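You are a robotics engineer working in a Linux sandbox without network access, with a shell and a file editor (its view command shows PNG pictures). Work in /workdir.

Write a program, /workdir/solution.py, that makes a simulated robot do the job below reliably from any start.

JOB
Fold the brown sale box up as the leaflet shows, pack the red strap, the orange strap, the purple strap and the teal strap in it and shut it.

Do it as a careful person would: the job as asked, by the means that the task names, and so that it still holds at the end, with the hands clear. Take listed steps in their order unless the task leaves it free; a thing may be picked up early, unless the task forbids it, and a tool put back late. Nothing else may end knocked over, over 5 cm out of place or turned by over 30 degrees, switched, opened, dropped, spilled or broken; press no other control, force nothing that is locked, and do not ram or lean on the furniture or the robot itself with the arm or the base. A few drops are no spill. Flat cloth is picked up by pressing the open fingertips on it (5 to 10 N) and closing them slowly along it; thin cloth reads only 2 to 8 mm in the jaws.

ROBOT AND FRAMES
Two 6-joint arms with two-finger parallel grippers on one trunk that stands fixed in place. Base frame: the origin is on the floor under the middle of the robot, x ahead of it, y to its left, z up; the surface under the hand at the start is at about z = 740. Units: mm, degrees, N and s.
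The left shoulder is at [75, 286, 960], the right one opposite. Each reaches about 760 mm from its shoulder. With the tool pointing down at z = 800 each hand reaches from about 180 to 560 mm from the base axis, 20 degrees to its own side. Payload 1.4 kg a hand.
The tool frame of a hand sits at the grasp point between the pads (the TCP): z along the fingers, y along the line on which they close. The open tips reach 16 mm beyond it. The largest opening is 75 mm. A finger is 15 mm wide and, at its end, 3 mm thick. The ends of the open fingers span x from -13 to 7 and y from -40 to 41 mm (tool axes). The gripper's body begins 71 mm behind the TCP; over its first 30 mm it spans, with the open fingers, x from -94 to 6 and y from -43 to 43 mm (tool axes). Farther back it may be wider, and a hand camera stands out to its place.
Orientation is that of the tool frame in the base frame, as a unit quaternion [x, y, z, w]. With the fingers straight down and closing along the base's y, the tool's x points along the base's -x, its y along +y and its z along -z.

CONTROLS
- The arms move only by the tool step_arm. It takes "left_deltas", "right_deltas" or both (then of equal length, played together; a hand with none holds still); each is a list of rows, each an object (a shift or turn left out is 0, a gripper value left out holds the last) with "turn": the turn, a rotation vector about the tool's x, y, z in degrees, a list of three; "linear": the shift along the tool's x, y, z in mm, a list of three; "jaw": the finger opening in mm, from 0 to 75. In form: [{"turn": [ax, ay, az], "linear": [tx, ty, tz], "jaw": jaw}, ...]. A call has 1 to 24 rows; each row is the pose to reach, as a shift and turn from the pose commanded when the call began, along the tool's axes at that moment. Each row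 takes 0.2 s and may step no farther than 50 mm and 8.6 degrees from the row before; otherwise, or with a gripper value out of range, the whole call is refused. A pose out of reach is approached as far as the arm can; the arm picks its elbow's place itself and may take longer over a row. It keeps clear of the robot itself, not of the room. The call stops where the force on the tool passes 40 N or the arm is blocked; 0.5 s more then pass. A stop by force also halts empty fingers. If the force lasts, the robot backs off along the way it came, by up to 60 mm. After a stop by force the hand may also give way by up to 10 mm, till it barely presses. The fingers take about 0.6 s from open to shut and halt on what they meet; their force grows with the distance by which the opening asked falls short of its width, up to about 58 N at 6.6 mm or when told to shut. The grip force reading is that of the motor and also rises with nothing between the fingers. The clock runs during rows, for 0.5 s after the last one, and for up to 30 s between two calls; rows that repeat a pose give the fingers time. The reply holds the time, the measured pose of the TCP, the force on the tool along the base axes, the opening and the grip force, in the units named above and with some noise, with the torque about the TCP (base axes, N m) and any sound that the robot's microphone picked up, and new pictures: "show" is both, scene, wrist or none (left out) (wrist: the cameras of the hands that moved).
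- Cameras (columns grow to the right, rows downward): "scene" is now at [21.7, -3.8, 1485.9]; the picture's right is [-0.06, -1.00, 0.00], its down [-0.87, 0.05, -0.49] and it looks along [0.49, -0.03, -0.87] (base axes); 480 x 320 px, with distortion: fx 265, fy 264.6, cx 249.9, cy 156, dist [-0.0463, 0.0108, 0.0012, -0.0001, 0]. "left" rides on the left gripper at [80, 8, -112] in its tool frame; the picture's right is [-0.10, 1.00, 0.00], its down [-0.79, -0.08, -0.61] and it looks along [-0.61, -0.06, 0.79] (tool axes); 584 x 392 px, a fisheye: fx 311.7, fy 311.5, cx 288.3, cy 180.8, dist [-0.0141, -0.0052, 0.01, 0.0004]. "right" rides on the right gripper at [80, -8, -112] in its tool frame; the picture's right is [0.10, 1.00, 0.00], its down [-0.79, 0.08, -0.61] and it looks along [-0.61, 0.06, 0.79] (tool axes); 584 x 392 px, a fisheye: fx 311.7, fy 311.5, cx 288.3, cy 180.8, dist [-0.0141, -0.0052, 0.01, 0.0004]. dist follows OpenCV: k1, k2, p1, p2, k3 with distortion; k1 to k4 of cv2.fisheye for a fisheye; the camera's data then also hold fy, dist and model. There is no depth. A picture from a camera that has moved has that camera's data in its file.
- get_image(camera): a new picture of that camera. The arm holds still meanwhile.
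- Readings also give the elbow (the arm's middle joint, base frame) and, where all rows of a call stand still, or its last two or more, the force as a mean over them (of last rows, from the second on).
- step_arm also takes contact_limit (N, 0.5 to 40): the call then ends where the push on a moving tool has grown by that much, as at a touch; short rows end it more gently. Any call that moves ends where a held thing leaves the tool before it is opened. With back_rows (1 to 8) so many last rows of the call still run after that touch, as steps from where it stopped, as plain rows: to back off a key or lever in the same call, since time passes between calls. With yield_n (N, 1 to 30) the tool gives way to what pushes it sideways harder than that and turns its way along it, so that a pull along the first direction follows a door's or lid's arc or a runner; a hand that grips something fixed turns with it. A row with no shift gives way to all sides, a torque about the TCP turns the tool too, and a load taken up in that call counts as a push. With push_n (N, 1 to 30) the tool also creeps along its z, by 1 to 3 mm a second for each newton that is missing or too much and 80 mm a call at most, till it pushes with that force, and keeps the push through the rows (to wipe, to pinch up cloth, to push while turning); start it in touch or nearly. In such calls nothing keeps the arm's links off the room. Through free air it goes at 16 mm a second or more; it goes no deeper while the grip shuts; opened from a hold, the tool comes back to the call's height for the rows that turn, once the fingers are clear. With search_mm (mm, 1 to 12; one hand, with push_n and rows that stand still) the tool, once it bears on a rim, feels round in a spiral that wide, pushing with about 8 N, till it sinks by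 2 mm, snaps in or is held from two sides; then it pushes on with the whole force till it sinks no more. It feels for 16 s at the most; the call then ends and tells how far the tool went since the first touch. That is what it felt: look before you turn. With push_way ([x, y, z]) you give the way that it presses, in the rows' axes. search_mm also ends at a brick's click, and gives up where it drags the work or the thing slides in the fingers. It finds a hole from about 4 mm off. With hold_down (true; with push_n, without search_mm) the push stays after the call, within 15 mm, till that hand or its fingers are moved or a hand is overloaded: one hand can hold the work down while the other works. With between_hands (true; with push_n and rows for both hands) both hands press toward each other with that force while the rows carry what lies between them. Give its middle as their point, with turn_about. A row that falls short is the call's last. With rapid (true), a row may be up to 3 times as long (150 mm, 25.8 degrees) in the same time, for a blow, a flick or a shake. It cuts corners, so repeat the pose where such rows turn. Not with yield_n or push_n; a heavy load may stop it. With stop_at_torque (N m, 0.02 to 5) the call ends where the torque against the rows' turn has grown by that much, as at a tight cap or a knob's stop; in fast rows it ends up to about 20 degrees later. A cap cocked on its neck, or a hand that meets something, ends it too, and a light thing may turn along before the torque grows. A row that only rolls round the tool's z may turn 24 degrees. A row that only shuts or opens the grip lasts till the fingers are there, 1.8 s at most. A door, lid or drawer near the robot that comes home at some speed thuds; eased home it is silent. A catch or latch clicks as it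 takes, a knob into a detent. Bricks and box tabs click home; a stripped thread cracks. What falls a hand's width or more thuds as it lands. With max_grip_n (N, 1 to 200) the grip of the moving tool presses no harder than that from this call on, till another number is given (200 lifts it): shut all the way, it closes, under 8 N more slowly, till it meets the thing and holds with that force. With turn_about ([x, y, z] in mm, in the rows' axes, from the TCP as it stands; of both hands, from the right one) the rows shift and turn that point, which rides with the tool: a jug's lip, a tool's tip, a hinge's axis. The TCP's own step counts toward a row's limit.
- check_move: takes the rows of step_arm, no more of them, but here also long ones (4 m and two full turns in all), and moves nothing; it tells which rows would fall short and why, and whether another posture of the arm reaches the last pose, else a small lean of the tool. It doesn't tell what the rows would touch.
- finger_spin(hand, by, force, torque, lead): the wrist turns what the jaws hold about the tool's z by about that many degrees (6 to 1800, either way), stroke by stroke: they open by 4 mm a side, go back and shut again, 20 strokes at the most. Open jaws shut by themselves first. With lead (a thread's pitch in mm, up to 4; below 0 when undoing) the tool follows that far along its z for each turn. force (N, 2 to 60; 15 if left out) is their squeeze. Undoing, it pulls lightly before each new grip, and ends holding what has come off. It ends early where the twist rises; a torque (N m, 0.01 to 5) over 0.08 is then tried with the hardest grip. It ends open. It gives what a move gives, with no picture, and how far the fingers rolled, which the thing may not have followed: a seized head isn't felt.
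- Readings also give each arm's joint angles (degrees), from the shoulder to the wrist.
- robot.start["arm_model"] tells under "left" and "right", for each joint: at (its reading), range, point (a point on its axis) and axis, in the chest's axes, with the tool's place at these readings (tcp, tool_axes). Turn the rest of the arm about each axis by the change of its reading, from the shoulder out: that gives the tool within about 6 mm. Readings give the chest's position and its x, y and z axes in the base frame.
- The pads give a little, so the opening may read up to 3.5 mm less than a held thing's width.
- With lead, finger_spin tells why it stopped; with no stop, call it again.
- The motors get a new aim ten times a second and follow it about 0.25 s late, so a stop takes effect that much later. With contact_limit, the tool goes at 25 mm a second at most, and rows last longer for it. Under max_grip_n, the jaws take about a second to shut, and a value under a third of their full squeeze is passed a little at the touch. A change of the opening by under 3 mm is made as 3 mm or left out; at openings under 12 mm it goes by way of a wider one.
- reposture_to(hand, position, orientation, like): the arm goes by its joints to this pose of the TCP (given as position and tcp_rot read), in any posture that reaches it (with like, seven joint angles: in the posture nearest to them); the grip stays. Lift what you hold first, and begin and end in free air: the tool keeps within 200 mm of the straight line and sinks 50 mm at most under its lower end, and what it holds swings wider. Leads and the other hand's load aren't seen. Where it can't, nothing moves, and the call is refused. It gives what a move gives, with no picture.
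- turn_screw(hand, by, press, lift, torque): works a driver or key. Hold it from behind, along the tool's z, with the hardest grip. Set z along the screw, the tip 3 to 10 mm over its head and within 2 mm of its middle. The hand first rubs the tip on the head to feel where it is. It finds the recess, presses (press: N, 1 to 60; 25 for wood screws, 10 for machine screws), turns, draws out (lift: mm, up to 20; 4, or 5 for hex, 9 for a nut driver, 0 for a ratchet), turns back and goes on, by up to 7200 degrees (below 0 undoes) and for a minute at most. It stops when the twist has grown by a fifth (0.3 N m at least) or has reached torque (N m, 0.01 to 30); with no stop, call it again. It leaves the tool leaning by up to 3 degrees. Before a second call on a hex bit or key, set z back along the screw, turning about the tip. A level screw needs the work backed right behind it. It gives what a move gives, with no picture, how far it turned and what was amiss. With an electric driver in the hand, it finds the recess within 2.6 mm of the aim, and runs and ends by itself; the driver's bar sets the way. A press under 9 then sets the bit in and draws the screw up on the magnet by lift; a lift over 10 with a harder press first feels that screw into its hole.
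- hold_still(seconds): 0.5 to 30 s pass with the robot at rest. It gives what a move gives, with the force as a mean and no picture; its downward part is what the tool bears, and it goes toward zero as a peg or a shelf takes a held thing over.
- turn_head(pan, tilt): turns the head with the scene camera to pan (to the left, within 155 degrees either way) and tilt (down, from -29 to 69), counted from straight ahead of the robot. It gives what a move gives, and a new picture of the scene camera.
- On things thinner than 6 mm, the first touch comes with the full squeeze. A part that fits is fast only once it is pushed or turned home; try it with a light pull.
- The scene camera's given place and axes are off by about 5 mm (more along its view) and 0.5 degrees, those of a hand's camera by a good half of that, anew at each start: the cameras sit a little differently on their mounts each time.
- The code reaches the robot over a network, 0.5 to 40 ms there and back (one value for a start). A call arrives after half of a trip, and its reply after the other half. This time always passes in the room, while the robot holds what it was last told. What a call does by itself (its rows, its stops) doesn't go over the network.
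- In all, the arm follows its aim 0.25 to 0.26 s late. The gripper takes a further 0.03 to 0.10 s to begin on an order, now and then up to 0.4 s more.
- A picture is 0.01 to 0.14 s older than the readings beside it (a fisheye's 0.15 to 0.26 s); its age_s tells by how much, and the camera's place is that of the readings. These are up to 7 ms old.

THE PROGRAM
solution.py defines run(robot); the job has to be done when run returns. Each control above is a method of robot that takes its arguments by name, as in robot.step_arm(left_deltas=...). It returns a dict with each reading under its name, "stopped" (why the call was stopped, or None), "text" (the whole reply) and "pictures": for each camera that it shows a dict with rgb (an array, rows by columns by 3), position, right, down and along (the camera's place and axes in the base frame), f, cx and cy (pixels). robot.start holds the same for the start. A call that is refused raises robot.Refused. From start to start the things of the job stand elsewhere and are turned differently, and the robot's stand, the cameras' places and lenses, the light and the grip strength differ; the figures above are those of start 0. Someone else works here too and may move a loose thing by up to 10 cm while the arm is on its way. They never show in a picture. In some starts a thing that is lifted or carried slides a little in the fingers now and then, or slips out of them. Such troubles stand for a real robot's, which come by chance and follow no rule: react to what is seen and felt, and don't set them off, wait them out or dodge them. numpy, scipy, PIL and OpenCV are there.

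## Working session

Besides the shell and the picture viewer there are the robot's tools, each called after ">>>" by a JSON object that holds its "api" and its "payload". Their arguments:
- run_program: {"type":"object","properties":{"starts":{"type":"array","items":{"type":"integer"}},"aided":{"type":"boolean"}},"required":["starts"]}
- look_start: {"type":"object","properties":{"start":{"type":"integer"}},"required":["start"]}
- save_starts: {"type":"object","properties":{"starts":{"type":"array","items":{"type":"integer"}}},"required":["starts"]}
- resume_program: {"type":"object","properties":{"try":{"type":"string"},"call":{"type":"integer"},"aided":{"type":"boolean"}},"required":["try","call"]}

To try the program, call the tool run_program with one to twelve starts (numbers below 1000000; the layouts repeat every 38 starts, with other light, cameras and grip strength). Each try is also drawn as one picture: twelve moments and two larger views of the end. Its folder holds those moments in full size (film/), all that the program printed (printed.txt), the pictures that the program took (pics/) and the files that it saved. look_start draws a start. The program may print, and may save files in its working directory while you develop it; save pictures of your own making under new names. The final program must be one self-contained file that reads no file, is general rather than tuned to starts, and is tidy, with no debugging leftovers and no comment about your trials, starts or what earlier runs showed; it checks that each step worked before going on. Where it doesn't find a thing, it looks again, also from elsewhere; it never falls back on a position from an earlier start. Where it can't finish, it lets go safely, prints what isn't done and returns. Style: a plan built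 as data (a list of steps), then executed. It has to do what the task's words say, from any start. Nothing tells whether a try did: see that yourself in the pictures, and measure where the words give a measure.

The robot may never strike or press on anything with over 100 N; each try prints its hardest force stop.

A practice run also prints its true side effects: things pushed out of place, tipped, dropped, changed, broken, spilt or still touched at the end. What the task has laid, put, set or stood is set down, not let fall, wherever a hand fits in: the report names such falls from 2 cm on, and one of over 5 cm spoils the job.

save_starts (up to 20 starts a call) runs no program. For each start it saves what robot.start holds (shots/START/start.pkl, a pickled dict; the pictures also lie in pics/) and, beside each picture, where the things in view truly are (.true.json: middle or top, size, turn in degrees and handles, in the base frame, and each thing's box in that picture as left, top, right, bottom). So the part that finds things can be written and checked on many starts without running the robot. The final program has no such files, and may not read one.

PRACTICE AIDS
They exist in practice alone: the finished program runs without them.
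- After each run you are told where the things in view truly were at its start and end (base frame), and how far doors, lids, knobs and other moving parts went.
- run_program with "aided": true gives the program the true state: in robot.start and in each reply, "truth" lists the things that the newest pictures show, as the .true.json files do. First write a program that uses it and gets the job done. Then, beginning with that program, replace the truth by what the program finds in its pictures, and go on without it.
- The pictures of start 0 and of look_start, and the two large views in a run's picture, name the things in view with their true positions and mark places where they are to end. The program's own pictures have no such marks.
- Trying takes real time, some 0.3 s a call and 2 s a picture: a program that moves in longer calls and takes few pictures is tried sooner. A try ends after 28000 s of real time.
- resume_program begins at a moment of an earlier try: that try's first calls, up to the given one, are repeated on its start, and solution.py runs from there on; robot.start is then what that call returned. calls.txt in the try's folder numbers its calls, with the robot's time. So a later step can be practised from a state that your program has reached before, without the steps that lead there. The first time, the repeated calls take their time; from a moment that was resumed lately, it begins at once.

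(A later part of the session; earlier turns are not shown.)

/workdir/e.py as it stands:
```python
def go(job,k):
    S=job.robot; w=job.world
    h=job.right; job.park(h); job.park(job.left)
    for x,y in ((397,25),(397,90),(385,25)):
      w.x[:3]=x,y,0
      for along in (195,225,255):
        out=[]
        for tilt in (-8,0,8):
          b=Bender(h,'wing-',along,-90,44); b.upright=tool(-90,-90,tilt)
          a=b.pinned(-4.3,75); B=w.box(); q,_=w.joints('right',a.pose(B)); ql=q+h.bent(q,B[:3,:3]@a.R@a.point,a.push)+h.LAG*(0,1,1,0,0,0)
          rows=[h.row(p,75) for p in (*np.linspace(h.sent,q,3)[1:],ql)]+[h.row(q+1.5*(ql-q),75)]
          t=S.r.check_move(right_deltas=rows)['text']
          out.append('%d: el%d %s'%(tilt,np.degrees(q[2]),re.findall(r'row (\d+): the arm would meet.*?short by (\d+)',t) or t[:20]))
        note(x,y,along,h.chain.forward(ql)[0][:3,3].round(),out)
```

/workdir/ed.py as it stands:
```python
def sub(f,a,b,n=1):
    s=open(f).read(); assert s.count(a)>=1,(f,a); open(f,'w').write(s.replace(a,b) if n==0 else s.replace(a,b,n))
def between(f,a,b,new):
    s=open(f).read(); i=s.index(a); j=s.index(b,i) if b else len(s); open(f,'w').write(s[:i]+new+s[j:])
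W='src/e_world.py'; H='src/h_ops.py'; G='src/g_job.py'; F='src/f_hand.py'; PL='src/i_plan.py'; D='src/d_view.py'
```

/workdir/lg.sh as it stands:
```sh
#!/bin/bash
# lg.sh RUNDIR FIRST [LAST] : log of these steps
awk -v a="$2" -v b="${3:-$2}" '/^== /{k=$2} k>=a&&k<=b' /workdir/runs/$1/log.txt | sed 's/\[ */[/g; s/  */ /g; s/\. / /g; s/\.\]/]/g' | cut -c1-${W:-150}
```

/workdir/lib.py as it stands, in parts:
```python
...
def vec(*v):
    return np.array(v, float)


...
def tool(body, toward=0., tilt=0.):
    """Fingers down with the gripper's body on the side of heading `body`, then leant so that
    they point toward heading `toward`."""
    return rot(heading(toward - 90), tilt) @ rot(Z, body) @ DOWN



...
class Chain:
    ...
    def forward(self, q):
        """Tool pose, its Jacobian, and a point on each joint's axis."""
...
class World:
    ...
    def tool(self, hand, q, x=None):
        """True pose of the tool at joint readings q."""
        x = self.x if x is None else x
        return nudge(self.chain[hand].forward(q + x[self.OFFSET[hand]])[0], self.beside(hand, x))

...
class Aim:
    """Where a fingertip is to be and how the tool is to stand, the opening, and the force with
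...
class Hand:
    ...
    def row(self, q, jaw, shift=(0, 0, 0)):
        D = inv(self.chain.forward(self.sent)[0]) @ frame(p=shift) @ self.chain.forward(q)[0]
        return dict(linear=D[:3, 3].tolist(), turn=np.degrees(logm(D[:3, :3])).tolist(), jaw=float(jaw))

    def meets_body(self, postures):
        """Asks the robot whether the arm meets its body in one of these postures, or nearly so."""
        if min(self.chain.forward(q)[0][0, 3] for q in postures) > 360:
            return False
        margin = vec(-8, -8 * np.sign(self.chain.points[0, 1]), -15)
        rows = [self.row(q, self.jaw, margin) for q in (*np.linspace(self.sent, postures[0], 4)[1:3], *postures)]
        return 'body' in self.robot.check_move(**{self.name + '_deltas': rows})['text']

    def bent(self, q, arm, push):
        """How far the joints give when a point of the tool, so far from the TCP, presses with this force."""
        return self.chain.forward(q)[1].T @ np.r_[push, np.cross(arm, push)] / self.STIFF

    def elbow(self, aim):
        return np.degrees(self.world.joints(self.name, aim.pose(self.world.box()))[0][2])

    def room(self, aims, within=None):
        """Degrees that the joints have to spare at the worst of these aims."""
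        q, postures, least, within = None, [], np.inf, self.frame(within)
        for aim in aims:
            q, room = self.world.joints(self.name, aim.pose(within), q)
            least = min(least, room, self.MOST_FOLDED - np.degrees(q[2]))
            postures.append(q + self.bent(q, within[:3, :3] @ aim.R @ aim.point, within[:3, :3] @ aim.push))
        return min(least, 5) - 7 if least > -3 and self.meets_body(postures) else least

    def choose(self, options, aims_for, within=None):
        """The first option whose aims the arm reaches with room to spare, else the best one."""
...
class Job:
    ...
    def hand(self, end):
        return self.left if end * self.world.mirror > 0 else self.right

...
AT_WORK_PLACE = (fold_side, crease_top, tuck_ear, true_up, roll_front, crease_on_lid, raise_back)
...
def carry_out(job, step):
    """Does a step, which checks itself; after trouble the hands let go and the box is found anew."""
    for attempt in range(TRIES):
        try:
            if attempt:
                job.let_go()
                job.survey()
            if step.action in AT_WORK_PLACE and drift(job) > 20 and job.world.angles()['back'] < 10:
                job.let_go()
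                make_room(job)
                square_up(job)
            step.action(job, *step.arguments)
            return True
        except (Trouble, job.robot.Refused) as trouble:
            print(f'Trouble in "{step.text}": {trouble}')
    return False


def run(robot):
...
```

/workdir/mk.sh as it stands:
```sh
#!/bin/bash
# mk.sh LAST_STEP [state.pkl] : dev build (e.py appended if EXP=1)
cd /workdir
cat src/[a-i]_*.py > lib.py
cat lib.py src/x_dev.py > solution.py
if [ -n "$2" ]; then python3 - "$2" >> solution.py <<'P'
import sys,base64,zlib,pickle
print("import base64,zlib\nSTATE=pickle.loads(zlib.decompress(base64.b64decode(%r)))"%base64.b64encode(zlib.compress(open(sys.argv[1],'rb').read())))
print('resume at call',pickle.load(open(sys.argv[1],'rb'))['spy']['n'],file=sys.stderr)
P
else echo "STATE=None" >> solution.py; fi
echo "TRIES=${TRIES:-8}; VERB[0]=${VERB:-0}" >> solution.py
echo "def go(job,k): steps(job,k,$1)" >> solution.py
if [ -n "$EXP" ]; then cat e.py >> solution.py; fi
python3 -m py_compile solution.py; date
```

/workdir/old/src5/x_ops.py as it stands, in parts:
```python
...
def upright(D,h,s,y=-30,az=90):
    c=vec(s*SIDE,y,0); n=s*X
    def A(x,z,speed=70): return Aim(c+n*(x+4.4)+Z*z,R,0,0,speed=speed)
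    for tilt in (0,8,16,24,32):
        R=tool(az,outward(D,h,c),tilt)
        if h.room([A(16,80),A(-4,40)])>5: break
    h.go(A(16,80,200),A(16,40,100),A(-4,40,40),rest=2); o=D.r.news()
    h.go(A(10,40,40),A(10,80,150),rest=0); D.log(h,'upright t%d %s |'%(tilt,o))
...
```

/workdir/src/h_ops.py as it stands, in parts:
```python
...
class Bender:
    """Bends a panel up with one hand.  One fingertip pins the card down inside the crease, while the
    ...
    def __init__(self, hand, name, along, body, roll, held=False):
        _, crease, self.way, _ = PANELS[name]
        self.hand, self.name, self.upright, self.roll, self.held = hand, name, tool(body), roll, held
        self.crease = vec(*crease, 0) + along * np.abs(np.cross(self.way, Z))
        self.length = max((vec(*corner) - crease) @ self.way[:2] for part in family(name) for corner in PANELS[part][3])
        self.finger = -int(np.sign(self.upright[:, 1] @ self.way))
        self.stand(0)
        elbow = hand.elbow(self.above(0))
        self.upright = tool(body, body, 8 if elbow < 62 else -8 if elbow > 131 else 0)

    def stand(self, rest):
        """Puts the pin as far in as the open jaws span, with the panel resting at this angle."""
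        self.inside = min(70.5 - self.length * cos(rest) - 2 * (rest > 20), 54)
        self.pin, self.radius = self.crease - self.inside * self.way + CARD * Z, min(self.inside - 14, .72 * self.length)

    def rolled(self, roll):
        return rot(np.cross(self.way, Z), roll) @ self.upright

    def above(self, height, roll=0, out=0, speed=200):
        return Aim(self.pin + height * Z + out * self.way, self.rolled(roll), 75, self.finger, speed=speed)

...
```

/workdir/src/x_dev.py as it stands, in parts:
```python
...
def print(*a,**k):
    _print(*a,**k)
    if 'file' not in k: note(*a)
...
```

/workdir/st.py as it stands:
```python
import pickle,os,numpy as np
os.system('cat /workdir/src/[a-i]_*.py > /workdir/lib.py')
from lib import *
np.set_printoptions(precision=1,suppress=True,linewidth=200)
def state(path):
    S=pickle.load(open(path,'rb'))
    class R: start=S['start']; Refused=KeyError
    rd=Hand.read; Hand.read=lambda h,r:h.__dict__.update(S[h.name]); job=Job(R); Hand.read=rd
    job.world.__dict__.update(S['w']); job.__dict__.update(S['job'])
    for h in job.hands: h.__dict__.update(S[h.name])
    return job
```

>>> {"api": "run_program", "payload": {"starts": [0,2,4,6,7,9,16,19], "aided": true}}

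```text
start 0: the program ran to its end; ended at 1046 s after 541 calls; force stops 0; side effects: none; picture: runs/124_start0/film.png
truly, at the start (base frame, mm): brown sale box middle [386.0, -28.0, 741.0], turned 14.0 degrees; red strap middle [459.0, 346.0, 750.0], turned 171.0 degrees; brown sale box inside top [386.0, -26.0, 743.0], turned 14.0 degrees; orange strap middle [588.0, 158.0, 750.0], turned -93.0 degrees; purple strap middle [448.0, -421.0, 750.0], turned -174.0 degrees; teal strap middle [543.0, -419.0, 750.0], turned -169.0 degrees; brown sale box left front ear middle [311.0, -163.0, 741.0], turned to -0.0 degrees (shut 90.0, open 0.0); brown sale box inner wall middle [427.0, -189.0, 741.0], turned to 0.0 degrees (shut 90.0, open 0.0); brown sale box wall top middle [420.0, -162.0, 741.0], turned to -0.0 degrees (shut 90.0, open 0.0); brown sale box front wall middle [414.0, -135.0, 741.0], turned to -0.0 degrees (shut 90.0, open 0.0); brown sale box left back ear middle [256.0, 54.0, 741.0], turned to 0.0 degrees (shut 90.0, open 0.0); brown sale box back wall middle [359.0, 80.0, 741.0], turned to -0.0 degrees (shut 90.0, open 0.0); brown sale box left lid wing middle [239.0, 162.0, 741.0], turned to 0.0 degrees (shut 90.0, open 0.0); brown sale box left side middle [283.0, -54.0, 741.0], turned to 0.0 degrees (shut 90.0, open 0.0); brown sale box lid middle [333.0, 183.0, 741.0], turned to 0.0 degrees (shut 90.0, open 0.0); brown sale box right front ear middle [517.0, -110.0, 741.0], turned to -0.0 degrees (shut 90.0, open 0.0)
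truly, at the end (base frame, mm): brown sale box middle [403.0, -92.0, 741.0], turned -3.0 degrees; red strap middle [429.0, -62.0, 753.0], turned 123.0 degrees; brown sale box inside top [403.0, -90.0, 743.0], turned -3.0 degrees; orange strap middle [369.0, -56.0, 753.0], turned -126.0 degrees; teal strap middle [368.0, -121.0, 753.0], turned -114.0 degrees; brown sale box wall top middle [399.0, -175.0, 791.0], turned to 90.6 degrees (shut 90.0, open 0.0); brown sale box front wall middle [398.0, -178.0, 766.0], turned to 89.4 degrees (shut 90.0, open 0.0); brown sale box inner wall middle [399.0, -171.0, 766.0], turned to 88.6 degrees (shut 90.0, open 0.0); brown sale box left side middle [321.0, -87.0, 766.0], turned to 89.6 degrees (shut 90.0, open 0.0); brown sale box left lid wing middle [326.0, -85.0, 768.0], turned to 87.8 degrees (shut 90.0, open 0.0); brown sale box lid middle [403.0, -87.0, 787.0], turned to 92.0 degrees (shut 90.0, open 0.0); blue cable middle [369.0, -605.0, 743.0]; brown sale box right lid wing middle [478.0, -94.0, 768.0], turned to 95.1 degrees (shut 90.0, open 0.0); brown sale box right side middle [485.0, -96.0, 766.0], turned to 89.5 degrees (shut 90.0, open 0.0); blue plug middle [464.0, -582.0, 747.0], turned -90.0 degrees; brown sale box left back ear middle [353.0, -7.0, 766.0], turned to 92.8 degrees (shut 90.0, open 0.0)
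truly, parts that move: brown sale box left front ear turns from 90 (shut) to 0 (open) degrees: -0 at the start, -32.2 to 165.6 on the way, 89.6 at the end; brown sale box inner wall turns from 90 (shut) to 0 (open) degrees: 0 at the start, 0 to 107 on the way, 88.6 at the end; brown sale box wall top turns from 90 (shut) to 0 (open) degrees: -0 at the start, -0 to 97.6 on the way, 90.6 at the end; brown sale box front wall turns from 90 (shut) to 0 (open) degrees: -0 at the start, -0.1 to 91.1 on the way, 89.4 at the end; brown sale box left back ear turns from 90 (shut) to 0 (open) degrees: 0 at the start, -32.6 to 172 on the way, 92.8 at the end; brown sale box back wall turns from 90 (shut) to 0 (open) degrees: -0 at the start, -0.1 to 38.4 on the way, 37.6 at the end; brown sale box left lid wing turns from 90 (shut) to 0 (open) degrees: 0 at the start, 0 to 105.8 on the way, 87.8 at the end; brown sale box left side turns from 90 (shut) to 0 (open) degrees: 0 at the start, 0 to 150.4 on the way, 89.6 at the end
Trouble in "pack the red strap": the red strap is not in the fingers

start 2: the program ran to its end; ended at 1023 s after 532 calls; force stops 0; side effects: none; picture: runs/124_start2/film.png
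truly, at the start (base frame, mm): brown sale box middle [443.0, -54.0, 741.0], turned -27.0 degrees; red strap middle [452.0, 448.0, 750.0], turned 11.0 degrees; brown sale box inside top [444.0, -52.0, 743.0], turned -27.0 degrees; orange strap middle [480.0, 321.0, 750.0], turned 68.0 degrees; purple strap middle [613.0, -288.0, 750.0], turned 165.0 degrees; teal strap middle [410.0, -378.0, 750.0], turned -146.0 degrees; brown sale box left back ear middle [399.0, 93.0, 741.0], turned to 0.0 degrees (shut 90.0, open 0.0); brown sale box left side middle [348.0, -5.0, 741.0], turned to 0.0 degrees (shut 90.0, open 0.0); brown sale box left front ear middle [297.0, -106.0, 741.0], turned to 0.0 degrees (shut 90.0, open 0.0); brown sale box inner wall middle [367.0, -202.0, 741.0], turned to 0.0 degrees (shut 90.0, open 0.0); brown sale box left lid wing middle [457.0, 186.0, 741.0], turned to 0.0 degrees (shut 90.0, open 0.0); brown sale box wall top middle [380.0, -178.0, 741.0], turned to 0.0 degrees (shut 90.0, open 0.0); brown sale box front wall middle [392.0, -153.0, 741.0], turned to 0.0 degrees (shut 90.0, open 0.0); brown sale box back wall middle [493.0, 45.0, 741.0], turned to -0.0 degrees (shut 90.0, open 0.0); brown sale box lid middle [541.0, 140.0, 741.0], turned to 0.0 degrees (shut 90.0, open 0.0); brown sale box right front ear middle [486.0, -202.0, 742.0], turned to 0.0 degrees (shut 90.0, open 0.0)
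truly, at the end (base frame, mm): brown sale box middle [396.0, -87.0, 741.0], turned -2.0 degrees; red strap middle [427.0, -56.0, 753.0], turned -60.0 degrees; brown sale box inside top [396.0, -85.0, 743.0], turned -2.0 degrees; orange strap middle [365.0, -54.0, 753.0], turned 18.0 degrees; brown sale box left front ear middle [340.0, -168.0, 766.0], turned to 89.6 degrees (shut 90.0, open 0.0); brown sale box wall top middle [393.0, -170.0, 790.0], turned to 90.8 degrees (shut 90.0, open 0.0); brown sale box front wall middle [393.0, -174.0, 766.0], turned to 89.4 degrees (shut 90.0, open 0.0); brown sale box inner wall middle [393.0, -166.0, 766.0], turned to 88.3 degrees (shut 90.0, open 0.0); brown sale box left side middle [314.0, -84.0, 766.0], turned to 89.6 degrees (shut 90.0, open 0.0); brown sale box left lid wing middle [318.0, -82.0, 768.0], turned to 87.8 degrees (shut 90.0, open 0.0); brown sale box lid middle [396.0, -82.0, 787.0], turned to 92.0 degrees (shut 90.0, open 0.0); blue cable middle [419.0, -555.0, 743.0]; brown sale box right lid wing middle [471.0, -87.0, 768.0], turned to 94.9 degrees (shut 90.0, open 0.0); brown sale box right side middle [477.0, -90.0, 766.0], turned to 89.5 degrees (shut 90.0, open 0.0); blue plug middle [514.0, -532.0, 747.0], turned -90.0 degrees; brown sale box left back ear middle [344.0, -3.0, 766.0], turned to 93.4 degrees (shut 90.0, open 0.0)
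truly, parts that move: brown sale box left back ear turns from 90 (shut) to 0 (open) degrees: 0 at the start, -34.8 to 172 on the way, 93.4 at the end; brown sale box left side turns from 90 (shut) to 0 (open) degrees: 0 at the start, 0 to 150.9 on the way, 89.6 at the end; brown sale box left front ear turns from 90 (shut) to 0 (open) degrees: 0 at the start, -34.4 to 172 on the way, 89.6 at the end; brown sale box inner wall turns from 90 (shut) to 0 (open) degrees: 0 at the start, 0 to 107.9 on the way, 88.3 at the end; brown sale box left lid wing turns from 90 (shut) to 0 (open) degrees: 0 at the start, 0 to 98.9 on the way, 87.8 at the end; brown sale box wall top turns from 90 (shut) to 0 (open) degrees: 0 at the start, 0 to 97 on the way, 90.8 at the end; brown sale box front wall turns from 90 (shut) to 0 (open) degrees: 0 at the start, -0.1 to 90.6 on the way, 89.4 at the end; brown sale box back wall turns from 90 (shut) to 0 (open) degrees: -0 at the start, -0.8 to 38.6 on the way, 38.4 at the end

start 4: the program ran to its end; ended at 1033 s after 542 calls; force stops 0; side effects: none; picture: runs/124_start4/film.png
truly, at the start (base frame, mm): brown sale box middle [377.0, -51.0, 741.0], turned -4.0 degrees; red strap middle [252.0, 300.0, 750.0], turned 112.0 degrees; brown sale box inside top [377.0, -49.0, 743.0], turned -4.0 degrees; orange strap middle [444.0, 344.0, 750.0], turned 3.0 degrees; purple strap middle [552.0, -445.0, 750.0], turned -88.0 degrees; teal strap middle [548.0, -303.0, 750.0], turned -80.0 degrees; brown sale box wall top middle [368.0, -190.0, 741.0], turned to -0.0 degrees (shut 90.0, open 0.0); brown sale box inner wall middle [366.0, -217.0, 741.0], turned to 0.0 degrees (shut 90.0, open 0.0); brown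 sale box front wall middle [370.0, -162.0, 741.0], turned to -0.0 degrees (shut 90.0, open 0.0); brown sale box left lid wing middle [296.0, 175.0, 741.0], turned to 0.0 degrees (shut 90.0, open 0.0); brown sale box left back ear middle [279.0, 66.0, 741.0], turned to 0.0 degrees (shut 90.0, open 0.0); brown sale box left front ear middle [264.0, -156.0, 741.0], turned to -0.0 degrees (shut 90.0, open 0.0); brown sale box lid middle [391.0, 166.0, 741.0], turned to 0.0 degrees (shut 90.0, open 0.0); brown sale box back wall middle [384.0, 60.0, 741.0], turned to -0.0 degrees (shut 90.0, open 0.0); brown sale box right front ear middle [475.0, -170.0, 741.0], turned to -0.0 degrees (shut 90.0, open 0.0); brown sale box left side middle [271.0, -44.0, 741.0], turned to 0.0 degrees (shut 90.0, open 0.0)
truly, at the end (base frame, mm): brown sale box middle [407.0, -127.0, 741.0], turned -3.0 degrees; red strap middle [436.0, -97.0, 753.0], turned 63.0 degrees; brown sale box inside top [407.0, -125.0, 743.0], turned -3.0 degrees; orange strap middle [377.0, -94.0, 753.0], turned -52.0 degrees; purple strap middle [433.0, -161.0, 753.0], turned -25.0 degrees; teal strap middle [369.0, -160.0, 753.0], turned -36.0 degrees; brown sale box left front ear middle [351.0, -208.0, 766.0], turned to 89.6 degrees (shut 90.0, open 0.0); brown sale box wall top middle [403.0, -211.0, 790.0], turned to 90.8 degrees (shut 90.0, open 0.0); brown sale box front wall middle [403.0, -214.0, 766.0], turned to 89.4 degrees (shut 90.0, open 0.0); brown sale box inner wall middle [403.0, -207.0, 766.0], turned to 88.3 degrees (shut 90.0, open 0.0); brown sale box left side middle [325.0, -123.0, 766.0], turned to 89.6 degrees (shut 90.0, open 0.0); brown sale box left lid wing middle [329.0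, -121.0, 768.0], turned to 87.8 degrees (shut 90.0, open 0.0); brown sale box lid middle [407.0, -122.0, 787.0], turned to 92.1 degrees (shut 90.0, open 0.0); brown sale box left back ear middle [356.0, -43.0, 766.0], turned to 92.2 degrees (shut 90.0, open 0.0); brown sale box right lid wing middle [482.0, -128.0, 768.0], turned to 95.5 degrees (shut 90.0, open 0.0); brown sale box right side middle [488.0, -131.0, 766.0], turned to 89.5 degrees (shut 90.0, open 0.0)
truly, parts that move: brown sale box wall top turns from 90 (shut) to 0 (open) degrees: -0 at the start, -0 to 97.4 on the way, 90.8 at the end; brown sale box inner wall turns from 90 (shut) to 0 (open) degrees: 0 at the start, 0 to 105.7 on the way, 88.3 at the end; brown sale box front wall turns from 90 (shut) to 0 (open) degrees: -0 at the start, -0.2 to 90.6 on the way, 89.4 at the end; brown sale box left lid wing turns from 90 (shut) to 0 (open) degrees: 0 at the start, 0 to 102.5 on the way, 87.8 at the end; brown sale box left back ear turns from 90 (shut) to 0 (open) degrees: 0 at the start, -33.6 to 172 on the way, 92.2 at the end; brown sale box left front ear turns from 90 (shut) to 0 (open) degrees: -0 at the start, -33.3 to 166.4 on the way, 89.6 at the end; brown sale box lid turns from 90 (shut) to 0 (open) degrees: 0 at the start, -1.2 to 92.1 on the way, 92.1 at the end; brown sale box back wall turns from 90 (shut) to 0 (open) degrees: -0 at the start, -0.1 to 38.1 on the way, 37.3 at the end

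start 6: the program ran to its end; ended at 1036 s after 544 calls; force stops 0; side effects: none; picture: runs/124_start6/film.png
truly, at the start (base frame, mm): brown sale box middle [388.0, -1.0, 741.0], turned -32.0 degrees; red strap middle [404.0, 378.0, 750.0], turned 133.0 degrees; brown sale box inside top [389.0, 0.0, 743.0], turned -32.0 degrees; orange strap middle [593.0, 368.0, 750.0], turned -176.0 degrees; purple strap middle [382.0, -301.0, 750.0], turned 63.0 degrees; teal strap middle [360.0, -415.0, 750.0], turned 102.0 degrees; brown sale box front wall middle [329.0, -96.0, 741.0], turned to -0.0 degrees (shut 90.0, open 0.0); brown sale box left back ear middle [356.0, 149.0, 741.0], turned to 0.0 degrees (shut 90.0, open 0.0); brown sale box wall top middle [314.0, -120.0, 741.0], turned to -0.0 degrees (shut 90.0, open 0.0); brown sale box inner wall middle [300.0, -143.0, 741.0], turned to 0.0 degrees (shut 90.0, open 0.0); brown sale box left front ear middle [238.0, -41.0, 741.0], turned to -0.0 degrees (shut 90.0, open 0.0); brown sale box left lid wing middle [423.0, 237.0, 741.0], turned to 0.0 degrees (shut 90.0, open 0.0); brown sale box back wall middle [447.0, 93.0, 741.0], turned to -0.0 degrees (shut 90.0, open 0.0); brown sale box right front ear middle [419.0, -153.0, 741.0], turned to -0.0 degrees (shut 90.0, open 0.0); brown sale box left side middle [298.0, 55.0, 741.0], turned to 0.0 degrees (shut 90.0, open 0.0); brown sale box lid middle [503.0, 183.0, 741.0], turned to 0.0 degrees (shut 90.0, open 0.0)
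truly, at the end (base frame, mm): brown sale box middle [403.0, -91.0, 741.0], turned -3.0 degrees; red strap middle [433.0, -61.0, 753.0], turned 72.0 degrees; brown sale box inside top [403.0, -90.0, 743.0], turned -3.0 degrees; orange strap middle [370.0, -58.0, 753.0], turned 128.0 degrees; purple strap middle [429.0, -124.0, 753.0], turned 109.0 degrees; teal strap middle [370.0, -121.0, 753.0], turned 166.0 degrees; brown sale box wall top middle [400.0, -175.0, 790.0], turned to 90.6 degrees (shut 90.0, open 0.0); brown sale box front wall middle [399.0, -178.0, 766.0], turned to 89.4 degrees (shut 90.0, open 0.0); brown sale box inner wall middle [400.0, -171.0, 766.0], turned to 88.5 degrees (shut 90.0, open 0.0); brown sale box left side middle [322.0, -88.0, 766.0], turned to 89.6 degrees (shut 90.0, open 0.0); brown sale box left lid wing middle [326.0, -86.0, 768.0], turned to 87.8 degrees (shut 90.0, open 0.0); blue cable middle [369.0, -555.0, 743.0]; brown sale box lid middle [404.0, -87.0, 787.0], turned to 92.0 degrees (shut 90.0, open 0.0); blue plug middle [464.0, -532.0, 747.0], turned -90.0 degrees; brown sale box right lid wing middle [479.0, -93.0, 768.0], turned to 94.2 degrees (shut 90.0, open 0.0); brown sale box right side middle [485.0, -95.0, 766.0], turned to 89.5 degrees (shut 90.0, open 0.0)
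truly, parts that move: brown sale box front wall turns from 90 (shut) to 0 (open) degrees: -0 at the start, -0.1 to 90.8 on the way, 89.4 at the end; brown sale box left back ear turns from 90 (shut) to 0 (open) degrees: 0 at the start, -32.7 to 172 on the way, 93.6 at the end; brown sale box wall top turns from 90 (shut) to 0 (open) degrees: -0 at the start, -0 to 97.4 on the way, 90.6 at the end; brown sale box inner wall turns from 90 (shut) to 0 (open) degrees: 0 at the start, 0 to 110 on the way, 88.5 at the end; brown sale box left front ear turns from 90 (shut) to 0 (open) degrees: -0 at the start, -32.4 to 166.3 on the way, 89.6 at the end; brown sale box left lid wing turns from 90 (shut) to 0 (open) degrees: 0 at the start, 0 to 101.5 on the way, 87.8 at the end; brown sale box back wall turns from 90 (shut) to 0 (open) degrees: -0 at the start, -0.1 to 90.5 on the way, 90.5 at the end; brown sale box right front ear turns from 90 (shut) to 0 (open) degrees: -0 at the start, -28.9 to 163.3 on the way, 89.6 at the end
Trouble in "pack the orange strap": left hand out of reach, approached as far as the arm can: row 15 (row 15: joint 4 at its end (1 is at the shoulder); short by 11.0 mm and 1.0 degrees)

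start 7: the program ran to its end; ended at 1060 s after 550 calls; force stops 0; side effects: none; picture: runs/124_start7/film.png
truly, at the start (base frame, mm): brown sale box middle [454.0, -69.0, 741.0], turned 15.0 degrees; red strap middle [412.0, 447.0, 750.0], turned -153.0 degrees; brown sale box inside top [454.0, -67.0, 743.0], turned 15.0 degrees; orange strap middle [633.0, 299.0, 750.0], turned 27.0 degrees; purple strap middle [397.0, -339.0, 750.0], turned -42.0 degrees; teal strap middle [556.0, -299.0, 750.0], turned 159.0 degrees; brown sale box left lid wing middle [305.0, 120.0, 741.0], turned to 0.0 degrees (shut 90.0, open 0.0); brown sale box lid middle [398.0, 141.0, 741.0], turned to 0.0 degrees (shut 90.0, open 0.0); brown sale box lid flap middle [373.0, 239.0, 741.0], turned to 0.0 degrees (shut 90.0, open 0.0); brown sale box left back ear middle [323.0, 11.0, 741.0], turned to 0.0 degrees (shut 90.0, open 0.0); brown sale box left side middle [351.0, -96.0, 741.0], turned to 0.0 degrees (shut 90.0, open 0.0); brown sale box left front ear middle [380.0, -205.0, 741.0], turned to -0.0 degrees (shut 90.0, open 0.0); brown sale box back wall middle [426.0, 39.0, 741.0], turned to -0.0 degrees (shut 90.0, open 0.0); brown sale box right lid wing middle [491.0, 169.0, 741.0], turned to 0.0 degrees (shut 90.0, open 0.0); brown sale box front wall middle [482.0, -176.0, 741.0], turned to -0.0 degrees (shut 90.0, open 0.0); brown sale box wall top middle [489.0, -203.0, 741.0], turned to -0.0 degrees (shut 90.0, open 0.0)
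truly, at the end (base frame, mm): brown sale box middle [402.0, -89.0, 741.0], turned -2.0 degrees; red strap middle [430.0, -60.0, 753.0], turned 137.0 degrees; brown sale box inside top [403.0, -88.0, 743.0], turned -2.0 degrees; orange strap middle [373.0, -59.0, 753.0], turned -19.0 degrees; purple strap middle [430.0, -118.0, 753.0], turned 8.0 degrees; teal strap middle [370.0, -119.0, 753.0], turned -157.0 degrees; brown sale box left front ear middle [348.0, -171.0, 766.0], turned to 89.6 degrees (shut 90.0, open 0.0); brown sale box wall top middle [400.0, -173.0, 790.0], turned to 90.8 degrees (shut 90.0, open 0.0); brown sale box front wall middle [400.0, -176.0, 766.0], turned to 89.4 degrees (shut 90.0, open 0.0); brown sale box inner wall middle [400.0, -169.0, 766.0], turned to 88.4 degrees (shut 90.0, open 0.0); brown sale box left side middle [321.0, -87.0, 766.0], turned to 89.8 degrees (shut 90.0, open 0.0); brown sale box left lid wing middle [325.0, -85.0, 768.0], turned to 87.8 degrees (shut 90.0, open 0.0); brown sale box lid middle [403.0, -85.0, 787.0], turned to 92.0 degrees (shut 90.0, open 0.0); blue cable middle [419.0, -555.0, 743.0]; brown sale box right lid wing middle [478.0, -90.0, 768.0], turned to 94.4 degrees (shut 90.0, open 0.0); brown sale box right side middle [484.0, -92.0, 766.0], turned to 89.5 degrees (shut 90.0, open 0.0)
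truly, parts that move: brown sale box left lid wing turns from 90 (shut) to 0 (open) degrees: 0 at the start, 0 to 102.3 on the way, 87.8 at the end; brown sale box lid turns from 90 (shut) to 0 (open) degrees: 0 at the start, -0.8 to 92 on the way, 92 at the end; brown sale box lid flap turns from 90 (shut) to 0 (open) degrees: 0 at the start, 0 to 172 on the way, 97.4 at the end; brown sale box left back ear turns from 90 (shut) to 0 (open) degrees: 0 at the start, -32.3 to 172 on the way, 98.5 at the end; brown sale box left side turns from 90 (shut) to 0 (open) degrees: 0 at the start, 0 to 150.2 on the way, 89.8 at the end; brown sale box left front ear turns from 90 (shut) to 0 (open) degrees: -0 at the start, -31.9 to 166.4 on the way, 89.6 at the end; brown sale box back wall turns from 90 (shut) to 0 (open) degrees: -0 at the start, -0.1 to 38.5 on the way, 37.7 at the end; brown sale box right lid wing turns from 90 (shut) to 0 (open) degrees: 0 at the start, -0.1 to 171 on the way, 94.4 at the end

start 9: the program ran to its end; ended at 1182 s after 622 calls; force stops 0; side effects: none; picture: runs/124_start9/film.png
truly, at the start (base frame, mm): brown sale box middle [515.0, -182.0, 741.0], turned -11.0 degrees; red strap middle [350.0, 180.0, 750.0], turned 168.0 degrees; brown sale box inside top [515.0, -181.0, 743.0], turned -11.0 degrees; orange strap middle [381.0, 287.0, 750.0], turned 139.0 degrees; purple strap middle [374.0, -441.0, 750.0], turned 92.0 degrees; teal strap middle [610.0, -456.0, 750.0], turned -132.0 degrees; brown sale box left back ear middle [431.0, -54.0, 741.0], turned to 0.0 degrees (shut 90.0, open 0.0); brown sale box left lid wing middle [462.0, 52.0, 741.0], turned to 0.0 degrees (shut 90.0, open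 0.0); brown sale box left side middle [410.0, -162.0, 741.0], turned to 0.0 degrees (shut 90.0, open 0.0); brown sale box lid middle [556.0, 31.0, 741.0], turned to 0.0 degrees (shut 90.0, open 0.0); brown sale box back wall middle [536.0, -73.0, 741.0], turned to -0.0 degrees (shut 90.0, open 0.0); blue cable middle [419.0, -655.0, 743.0]; brown sale box lid flap middle [575.0, 131.0, 741.0], turned to 0.0 degrees (shut 90.0, open 0.0); brown sale box left front ear middle [390.0, -273.0, 741.0], turned to -0.0 degrees (shut 90.0, open 0.0); red cable middle [417.0, -744.0, 743.0]; brown sale box inner wall middle [484.0, -346.0, 741.0], turned to 0.0 degrees (shut 90.0, open 0.0)
truly, at the end (base frame, mm): brown sale box middle [404.0, -127.0, 741.0], turned -1.0 degrees; red strap middle [430.0, -95.0, 753.0], turned 143.0 degrees; brown sale box inside top [404.0, -126.0, 743.0], turned -1.0 degrees; orange strap middle [366.0, -90.0, 753.0], turned 94.0 degrees; purple strap middle [429.0, -158.0, 753.0], turned 172.0 degrees; teal strap middle [369.0, -159.0, 753.0], turned -72.0 degrees; brown sale box left front ear middle [350.0, -210.0, 766.0], turned to 89.6 degrees (shut 90.0, open 0.0); brown sale box wall top middle [403.0, -211.0, 790.0], turned to 91.1 degrees (shut 90.0, open 0.0); brown sale box front wall middle [402.0, -214.0, 766.0], turned to 89.4 degrees (shut 90.0, open 0.0); brown sale box inner wall middle [403.0, -207.0, 766.0], turned to 88.0 degrees (shut 90.0, open 0.0); brown sale box left side middle [323.0, -126.0, 766.0], turned to 89.8 degrees (shut 90.0, open 0.0); brown sale box left lid wing middle [326.0, -124.0, 768.0], turned to 87.8 degrees (shut 90.0, open 0.0); brown sale box lid middle [404.0, -123.0, 787.0], turned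 to 92.1 degrees (shut 90.0, open 0.0); brown sale box left back ear middle [351.0, -47.0, 766.0], turned to 97.8 degrees (shut 90.0, open 0.0); brown sale box right lid wing middle [479.0, -127.0, 768.0], turned to 95.9 degrees (shut 90.0, open 0.0); brown sale box right side middle [486.0, -129.0, 766.0], turned to 89.5 degrees (shut 90.0, open 0.0)
truly, parts that move: brown sale box left back ear turns from 90 (shut) to 0 (open) degrees: 0 at the start, -34.7 to 170.4 on the way, 97.8 at the end; brown sale box left lid wing turns from 90 (shut) to 0 (open) degrees: 0 at the start, 0 to 98.4 on the way, 87.8 at the end; brown sale box left side turns from 90 (shut) to 0 (open) degrees: 0 at the start, 0 to 150.9 on the way, 89.8 at the end; brown sale box lid turns from 90 (shut) to 0 (open) degrees: 0 at the start, -1 to 92.1 on the way, 92.1 at the end; brown sale box back wall turns from 90 (shut) to 0 (open) degrees: -0 at the start, -0.1 to 90.5 on the way, 90.5 at the end; brown sale box lid flap turns from 90 (shut) to 0 (open) degrees: 0 at the start, 0 to 172 on the way, 98 at the end; brown sale box left front ear turns from 90 (shut) to 0 (open) degrees: -0 at the start, -34.4 to 164.6 on the way, 89.6 at the end; brown sale box inner wall turns from 90 (shut) to 0 (open) degrees: 0 at the start, 0 to 106.3 on the way, 88 at the end
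Trouble in "pack the purple strap": the purple strap is not in the fingers

start 16: the program ran to its end; ended at 1135 s after 599 calls; force stops 0; side effects: none; picture: runs/124_start16/film.png
truly, at the start (base frame, mm): brown sale box middle [417.0, -38.0, 741.0], turned -13.0 degrees; red strap middle [384.0, 349.0, 750.0], turned 161.0 degrees; brown sale box inside top [417.0, -36.0, 743.0], turned -13.0 degrees; orange strap middle [566.0, 369.0, 750.0], turned 65.0 degrees; purple strap middle [631.0, -306.0, 750.0], turned -144.0 degrees; teal strap middle [332.0, -293.0, 750.0], turned 156.0 degrees; brown sale box left back ear middle [339.0, 95.0, 741.0], turned to 0.0 degrees (shut 90.0, open 0.0); brown sale box left lid wing middle [374.0, 199.0, 741.0], turned to 0.0 degrees (shut 90.0, open 0.0); brown sale box left front ear middle [287.0, -122.0, 741.0], turned to -0.0 degrees (shut 90.0, open 0.0); brown sale box left side middle [313.0, -13.0, 741.0], turned to -0.0 degrees (shut 90.0, open 0.0); brown sale box front wall middle [391.0, -146.0, 741.0], turned to -0.0 degrees (shut 90.0, open 0.0); brown sale box back wall middle [442.0, 71.0, 741.0], turned to -0.0 degrees (shut 90.0, open 0.0); brown sale box wall top middle [384.0, -173.0, 741.0], turned to -0.0 degrees (shut 90.0, open 0.0); brown sale box inner wall middle [378.0, -200.0, 741.0], turned to 0.0 degrees (shut 90.0, open 0.0); brown sale box lid middle [467.0, 174.0, 741.0], turned to 0.0 degrees (shut 90.0, open 0.0); brown sale box right front ear middle [494.0, -172.0, 741.0], turned to -0.0 degrees (shut 90.0, open 0.0)
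truly, at the end (base frame, mm): brown sale box middle [407.0, -127.0, 741.0], turned -2.0 degrees; red strap middle [436.0, -99.0, 753.0], turned 103.0 degrees; brown sale box inside top [407.0, -125.0, 743.0], turned -2.0 degrees; orange strap middle [373.0, -92.0, 753.0], turned 11.0 degrees; teal strap middle [375.0, -157.0, 753.0], turned -162.0 degrees; brown sale box left front ear middle [352.0, -208.0, 766.0], turned to 89.6 degrees (shut 90.0, open 0.0); brown sale box wall top middle [404.0, -210.0, 790.0], turned to 90.7 degrees (shut 90.0, open 0.0); brown sale box front wall middle [404.0, -213.0, 766.0], turned to 89.4 degrees (shut 90.0, open 0.0); brown sale box inner wall middle [404.0, -206.0, 766.0], turned to 88.5 degrees (shut 90.0, open 0.0); brown sale box left side middle [326.0, -124.0, 766.0], turned to 89.6 degrees (shut 90.0, open 0.0); brown sale box left lid wing middle [330.0, -121.0, 768.0], turned to 87.8 degrees (shut 90.0, open 0.0); brown sale box lid middle [407.0, -122.0, 787.0], turned to 92.0 degrees (shut 90.0, open 0.0); blue cable middle [420.0, -555.0, 743.0]; brown sale box left back ear middle [356.0, -43.0, 766.0], turned to 92.8 degrees (shut 90.0, open 0.0); brown sale box right lid wing middle [482.0, -127.0, 768.0], turned to 95.8 degrees (shut 90.0, open 0.0); brown sale box right side middle [489.0, -130.0, 766.0], turned to 89.5 degrees (shut 90.0, open 0.0)
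truly, parts that move: brown sale box left back ear turns from 90 (shut) to 0 (open) degrees: 0 at the start, -34.4 to 172 on the way, 92.8 at the end; brown sale box left lid wing turns from 90 (shut) to 0 (open) degrees: 0 at the start, 0 to 99.6 on the way, 87.8 at the end; brown sale box left front ear turns from 90 (shut) to 0 (open) degrees: -0 at the start, -34.1 to 166.5 on the way, 89.6 at the end; brown sale box left side turns from 90 (shut) to 0 (open) degrees: -0 at the start, -0 to 150.9 on the way, 89.6 at the end; brown sale box front wall turns from 90 (shut) to 0 (open) degrees: -0 at the start, -0.1 to 90.7 on the way, 89.4 at the end; brown sale box back wall turns from 90 (shut) to 0 (open) degrees: -0 at the start, -0.1 to 38.7 on the way, 38.4 at the end; brown sale box wall top turns from 90 (shut) to 0 (open) degrees: -0 at the start, -0 to 97.4 on the way, 90.7 at the end; brown sale box inner wall turns from 90 (shut) to 0 (open) degrees: 0 at the start, 0 to 106.2 on the way, 88.5 at the end

start 19: the program ran to its end; ended at 500 s after 310 calls; force stops 0; side effects: sale box lid is still touched; picture: runs/124_start19/film.png
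truly, at the start (base frame, mm): brown sale box middle [386.0, -86.0, 741.0], turned -3.0 degrees; red strap middle [262.0, 249.0, 750.0], turned 166.0 degrees; brown sale box inside top [386.0, -84.0, 743.0], turned -3.0 degrees; orange strap middle [298.0, 349.0, 750.0], turned -32.0 degrees; purple strap middle [359.0, -398.0, 750.0], turned -105.0 degrees; teal strap middle [388.0, -517.0, 750.0], turned 53.0 degrees; brown sale box left back ear middle [287.0, 30.0, 741.0], turned to 0.0 degrees (shut 90.0, open 0.0); brown sale box left lid wing middle [303.0, 139.0, 741.0], turned to 0.0 degrees (shut 90.0, open 0.0); brown sale box back wall middle [392.0, 25.0, 741.0], turned to -0.0 degrees (shut 90.0, open 0.0); brown sale box left side middle [280.0, -80.0, 741.0], turned to 0.0 degrees (shut 90.0, open 0.0); brown sale box lid middle [398.0, 131.0, 741.0], turned to 0.0 degrees (shut 90.0, open 0.0); brown sale box left front ear middle [274.0, -192.0, 741.0], turned to -0.0 degrees (shut 90.0, open 0.0); brown sale box inner wall middle [377.0, -252.0, 741.0], turned to 0.0 degrees (shut 90.0, open 0.0); brown sale box wall top middle [378.0, -225.0, 741.0], turned to -0.0 degrees (shut 90.0, open 0.0); brown sale box front wall middle [380.0, -197.0, 741.0], turned to -0.0 degrees (shut 90.0, open 0.0); brown sale box right back ear middle [498.0, 19.0, 741.0], turned to 0.0 degrees (shut 90.0, open 0.0)
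truly, at the end (base frame, mm): brown sale box middle [385.0, -129.0, 742.0], turned -1.0 degrees; red strap middle [493.0, 302.0, 750.0], turned -179.0 degrees; brown sale box inside top [385.0, -127.0, 743.0], turned -1.0 degrees; orange strap middle [298.0, 349.0, 750.0], turned -32.0 degrees; purple strap middle [314.0, -399.0, 750.0], turned -107.0 degrees; teal strap middle [388.0, -517.0, 750.0], turned 53.0 degrees; brown sale box left side middle [279.0, -126.0, 742.0], turned to 0.0 degrees (shut 90.0, open 0.0); brown sale box back wall middle [388.0, -18.0, 741.0], turned to -0.0 degrees (shut 90.0, open 0.0); brown sale box lid middle [391.0, 88.0, 741.0], turned to 0.0 degrees (shut 90.0, open 0.0); brown sale box left front ear middle [276.0, -239.0, 742.0], turned to 0.0 degrees (shut 90.0, open 0.0); brown sale box right back ear middle [476.0, -21.0, 766.0], turned to -10.8 degrees (shut 90.0, open 0.0); brown sale box left back ear middle [282.0, -16.0, 742.0], turned to 0.5 degrees (shut 90.0, open 0.0); brown sale box left lid wing middle [295.0, 94.0, 742.0], turned to 0.1 degrees (shut 90.0, open 0.0); brown sale box right lid wing middle [487.0, 89.0, 742.0], turned to 0.1 degrees (shut 90.0, open 0.0); brown sale box front wall middle [382.0, -240.0, 742.0], turned to 0.0 degrees (shut 90.0, open 0.0); brown sale box wall top middle [382.0, -268.0, 742.0], turned to -0.0 degrees (shut 90.0, open 0.0)
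truly, parts that move: brown sale box left back ear turns from 90 (shut) to 0 (open) degrees: 0 at the start, 0 to 0.5 on the way, 0.5 at the end; brown sale box left lid wing turns from 90 (shut) to 0 (open) degrees: 0 at the start, 0 to 0.1 on the way, 0.1 at the end; brown sale box back wall turns from 90 (shut) to 0 (open) degrees: -0 at the start, -0 to -0 on the way, -0 at the end; brown sale box left side turns from 90 (shut) to 0 (open) degrees: 0 at the start, 0 to 0 on the way, 0 at the end; brown sale box lid turns from 90 (shut) to 0 (open) degrees: 0 at the start, 0 to 0 on the way, 0 at the end; brown sale box left front ear turns from 90 (shut) to 0 (open) degrees: -0 at the start, -0 to -0 on the way, 0 at the end; brown sale box inner wall turns from 90 (shut) to 0 (open) degrees: 0 at the start, 0 to 0 on the way, -0 at the end; brown sale box wall top turns from 90 (shut) to 0 (open) degrees: -0 at the start, -0 to -0 on the way, -0 at the end
Trouble in "fold the near side up": right hand out of reach, approached as far as the arm can: row 10 (row 10: the arm would meet the robot's body; short by 9.0 mm and 2.0 degrees)
Trouble in "fold the near side up": right hand out of reach, approached as far as the arm can: row 10 (row 10: the arm would meet the robot's body; short by 4.0 mm and 1.0 degrees)
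Trouble in "fold the near side up": right hand out of reach, approached as far as the arm can: row 10 (row 10: the arm would meet the robot's body; short by 7.0 mm and 1.0 degrees)
Trouble in "fold the near side up": right hand out of reach, approached as far as the arm can: row 10 (row 10: the arm would meet the robot's body; short by 5.0 mm and 1.0 degrees)
Trouble in "fold the near side up": right hand out of reach, approached as far as the arm can: row 10 (row 10: the arm would meet the robot's body; short by 9.0 mm and 2.0 degrees)
Trouble in "fold the near side up": right hand out of reach, approached as far as the arm can: row 10 (row 10: the arm would meet the robot's body; short by 7.0 mm and 1.0 degrees)
Trouble in "fold the near side up": right hand out of reach, approached as far as the arm can: row 10 (row 10: the arm would meet the robot's body; short by 6.0 mm and 1.0 degrees)
Trouble in "fold the near side up": right hand out of reach, approached as far as the arm can: row 10 (row 10: the arm would meet the robot's body; short by 7.0 mm and 1.0 degrees)
FAILED 4 fold the near side up
```

```bash
cd /workdir; ./lg.sh 124_start19 2 4 | grep -v "^ *[0-9]* [lr] d" | head -22; cat > t1.py <<'E'
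from st import *
job=state('runs/124_start19/s04.pkl'); w=job.world; h=job.right
print(np.degrees(w.x[9:15]), job.work)
b=Bender(h,'side-',-30,90,44,True); print(b.upright, h.elbow(b.above(0)))
E
python3 t1.py; for s in 0 9 6; do ./lg.sh 124_start$s 17 20 | grep -B7 -A4 Troub | cut -c1-140; echo; done
```

```text
== 2 slide the blank within reach | call 64 t99 
 v7 r 0.95 box [387.9 -87.1 -2.9] err [1.9 -1.1 0.1] 
 v8 l 0.89 box [389.4 -86.9 -2.9] err [3.4 -0.9 0.1] 
 v9 r 0.95 box [396.4 -128.8 0 ] err [1.4 -0.8 0 ] 
 v10 l 0.89 box [398 -127.4 0.3] err [3 0.6 0.3] 
== 3 fold the far side up | call 74 t116 
 v11 l 0.99 box [395.5 -131.1 -0.1] err [0.5 -3.1 -0.1] 
 v12 r 0.99 box [396.4 -130.3 0.2] err [1.4 -2.3 0.2] 
 v13 r 0.99 box [397.8 -129.3 0.1] err [2.8 -1.3 0.1] 
 trim 0.0 elbow 68
 v14 r 1.00/1.00 box [398.5 -130.2 -0.2] err [3.5 -2.2 -0.2] S+ 29(27) 
 v15 r 1.00/1.00 box [398.9 -130.6 -0.3] err [3.9 -2.6 -0.3] S+ 54(52) 
 !! stop 120 stopped in row 16 (right hand): the held thing left the tool; the commanded
 v16 r 0.98/0.93 box [390.5 -129.7 -1.1] err [4.5 -1.7 -0.1] S+ 75(71) 
 v17 r 0.98/0.97 box [388.4 -128.5 -1.3] err [3.4 -0.5 -0.3] S+ 84(82) FE+ ?(-5) BE+ ?(-5) 
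 v18 r 0.98/0.97 box [387.4 -127.1 -1.2] err [2.4 0.9 0.8] S+ 87(86) FE+ ?(-11) BE+ -15(-11) 
== 4 fold the near side up | call 137 t235 
 chk right hand would fall short: row 3 (row 3: the arm would meet the robot's body; short by 7.0 mm and 0.0 degrees; no clear posture reaches the las
 v19 r 0.99/0.99 box [386.8 -125.9 -1.4] err [1.8 2.1 0.6] FE+ ?(-11) 
 v20 r 0.97/0.97 box [387 -126.3 -1.6] err [2 1.7 0.4] FE+ ?(-11) 
 !! right hand OOR: row 10 (row 10: the arm would meet the robot's body; short by 9.0 mm and 2.0 degrees)
Trouble in "fold the near side up": right hand out of reach, approached as far as the arm can: row 10 (row 10: the arm would meet the robot's body; sh
[ 0.6 -0.5  1.2  1.4  2.8 -1.3] [ 397. -123.    0.]
[[-0. -1.  0.]
 [-1.  0.  0.]
 [ 0.  0. -1.]] 130.23863831021012
== 17 pack the red strap | call 442 t852 
 strap red l [462.5 348.1] plane[-1.4 -0.3] ([459.0, 346.0, 750.0], 0)
Trouble in "pack the red strap": the red strap is not in the fingers
 v71 s 0.93 box [393.4 -95.5 -1.2] err [0.4 -2.5 -0.2] 
 strap red s [377.8 294.1] ([375.0, 293.0, 750.0], 0)
 strap red l [380 293.1] plane[-3.4 0.3] ([375.0, 293.0, 750.0], 0)
 v72 l 0.91 box [393.5 -95.4 -1.3] err [0.5 -2.4 -0.3] 

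== 18 pack the orange strap | call 513 t980 
 strap orange l [382.5 288.9] plane[-1 0.1] ([381.0, 287.0, 750.0], 0)
 v77 l 0.88 box [400.9 -126.7 -0.6] err [1.9 -1.7 -0.6] 
 v78 l 0.97 box [401.6 -126.9 -0.8] err [2.6 -1.9 -0.8] 
 strap orange l [369.2 -96.4] ([362.0, -88.0, 753.0], 0)
== 19 pack the purple strap | call 530 t1010 
 strap purple r [501.1 -375.4] plane[0.5 -0.3] ([500.0, -374.0, 750.0], 0)
Trouble in "pack the purple strap": the purple strap is not in the fingers
 v79 s 1.00 box [399.1 -127.4 -0.2] err [0.1 -2.4 -0.2] 
 strap purple s [410.4 -401 ] ([410.0, -402.0, 750.0], 0)
 strap purple r [411.8 -403.6] plane[-1.3 -0 ] ([410.0, -402.0, 750.0], 0)
 v80 r 0.95 box [398.4 -124.9 -0.5] err [-0.6 0.1 -0.5] 

== 17 pack the red strap | call 447 t853 
 strap red l [405 380.5] plane[-1.2 -0 ] ([404.0, 378.0, 750.0], 0)
 v71 l 0.96 box [398 -93.6 -1.9] err [0 -2.6 0.1] 
 v72 l 0.97 box [398.2 -93.6 -1.9] err [0.2 -2.6 0.1] 
 strap red l [431 -66.1] ([427.0, -61.0, 753.0], 0)
== 18 pack the orange strap | call 461 t878 
 !! left hand OOR: row 15 (row 15: joint 4 at its end (1 is at the shoulder); short by 11.0 mm and 1.0 degrees)
Trouble in "pack the orange strap": left hand out of reach, approached as far as the arm can: row 15 (row 15: joint 4 at its end (1 is at th
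 v73 s 0.99 box [398.2 -92.6 -1.6] err [0.2 -1.6 0.4] 
 strap orange l [595.8 368.8] plane[3.7 0.6] ([593.0, 368.0, 750.0], 0)
 v74 l 0.95 box [398.6 -93.6 -1.9] err [0.6 -2.6 0.1] 
 v75 l 0.97 box [398.9 -93.5 -1.9] err [0.9 -2.5 0.1] 
```

```bash
cd /workdir; python3 - <<'E'
from ed import *
between(F,"    def meets_body(","    def bent(",'''    def against_body(self, postures):
        """Asks the robot by how many mm its own body keeps the arm from these postures, with a margin."""
        if min(self.chain.forward(q)[0][0, 3] for q in postures) > 360:
            return 0
        margin = vec(-10, -8 * np.sign(self.chain.points[0, 1]), -15)
        rows = [self.row(q, self.jaw, margin) for q in (*np.linspace(self.sent, postures[0], 4)[1:3], *postures)]
        text = self.robot.check_move(**{self.name + '_deltas': rows})['text']
        return max(map(float, re.findall(r'body; short by ([\\d.]+)', text)), default=0)

''')
sub(F,"        return min(least, 5) - 7 if least > -3 and self.meets_body(postures) else least","""        short = least > -3 and self.against_body(postures)
        return min(least, -short / 25) if short else least""")
between(H,"        elbow = hand.elbow(self.above(0))","    def stand(","""        leans = [tool(body, body, tilt) for tilt in ((8,) if hand.elbow(self.above(0)) < 62 else (0, -8))]
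        self.upright = hand.choose(leans, lambda R: [
            Aim(self.pin, self.rolled(-4) @ self.upright.T @ R, 75, self.finger, -self.PRESS * Z)])

""")
sub(PL,"""            print(f'Trouble in "{step.text}": {trouble}')
""","""            print(f'Trouble in "{step.text}": {trouble}')
            if "robot's body" in str(trouble) and step.action in AT_WORK_PLACE:
                job.work[0] = min(job.work[0] + 12, 430)
""")
E
./mk.sh 21
```

```text
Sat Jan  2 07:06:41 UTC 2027
```

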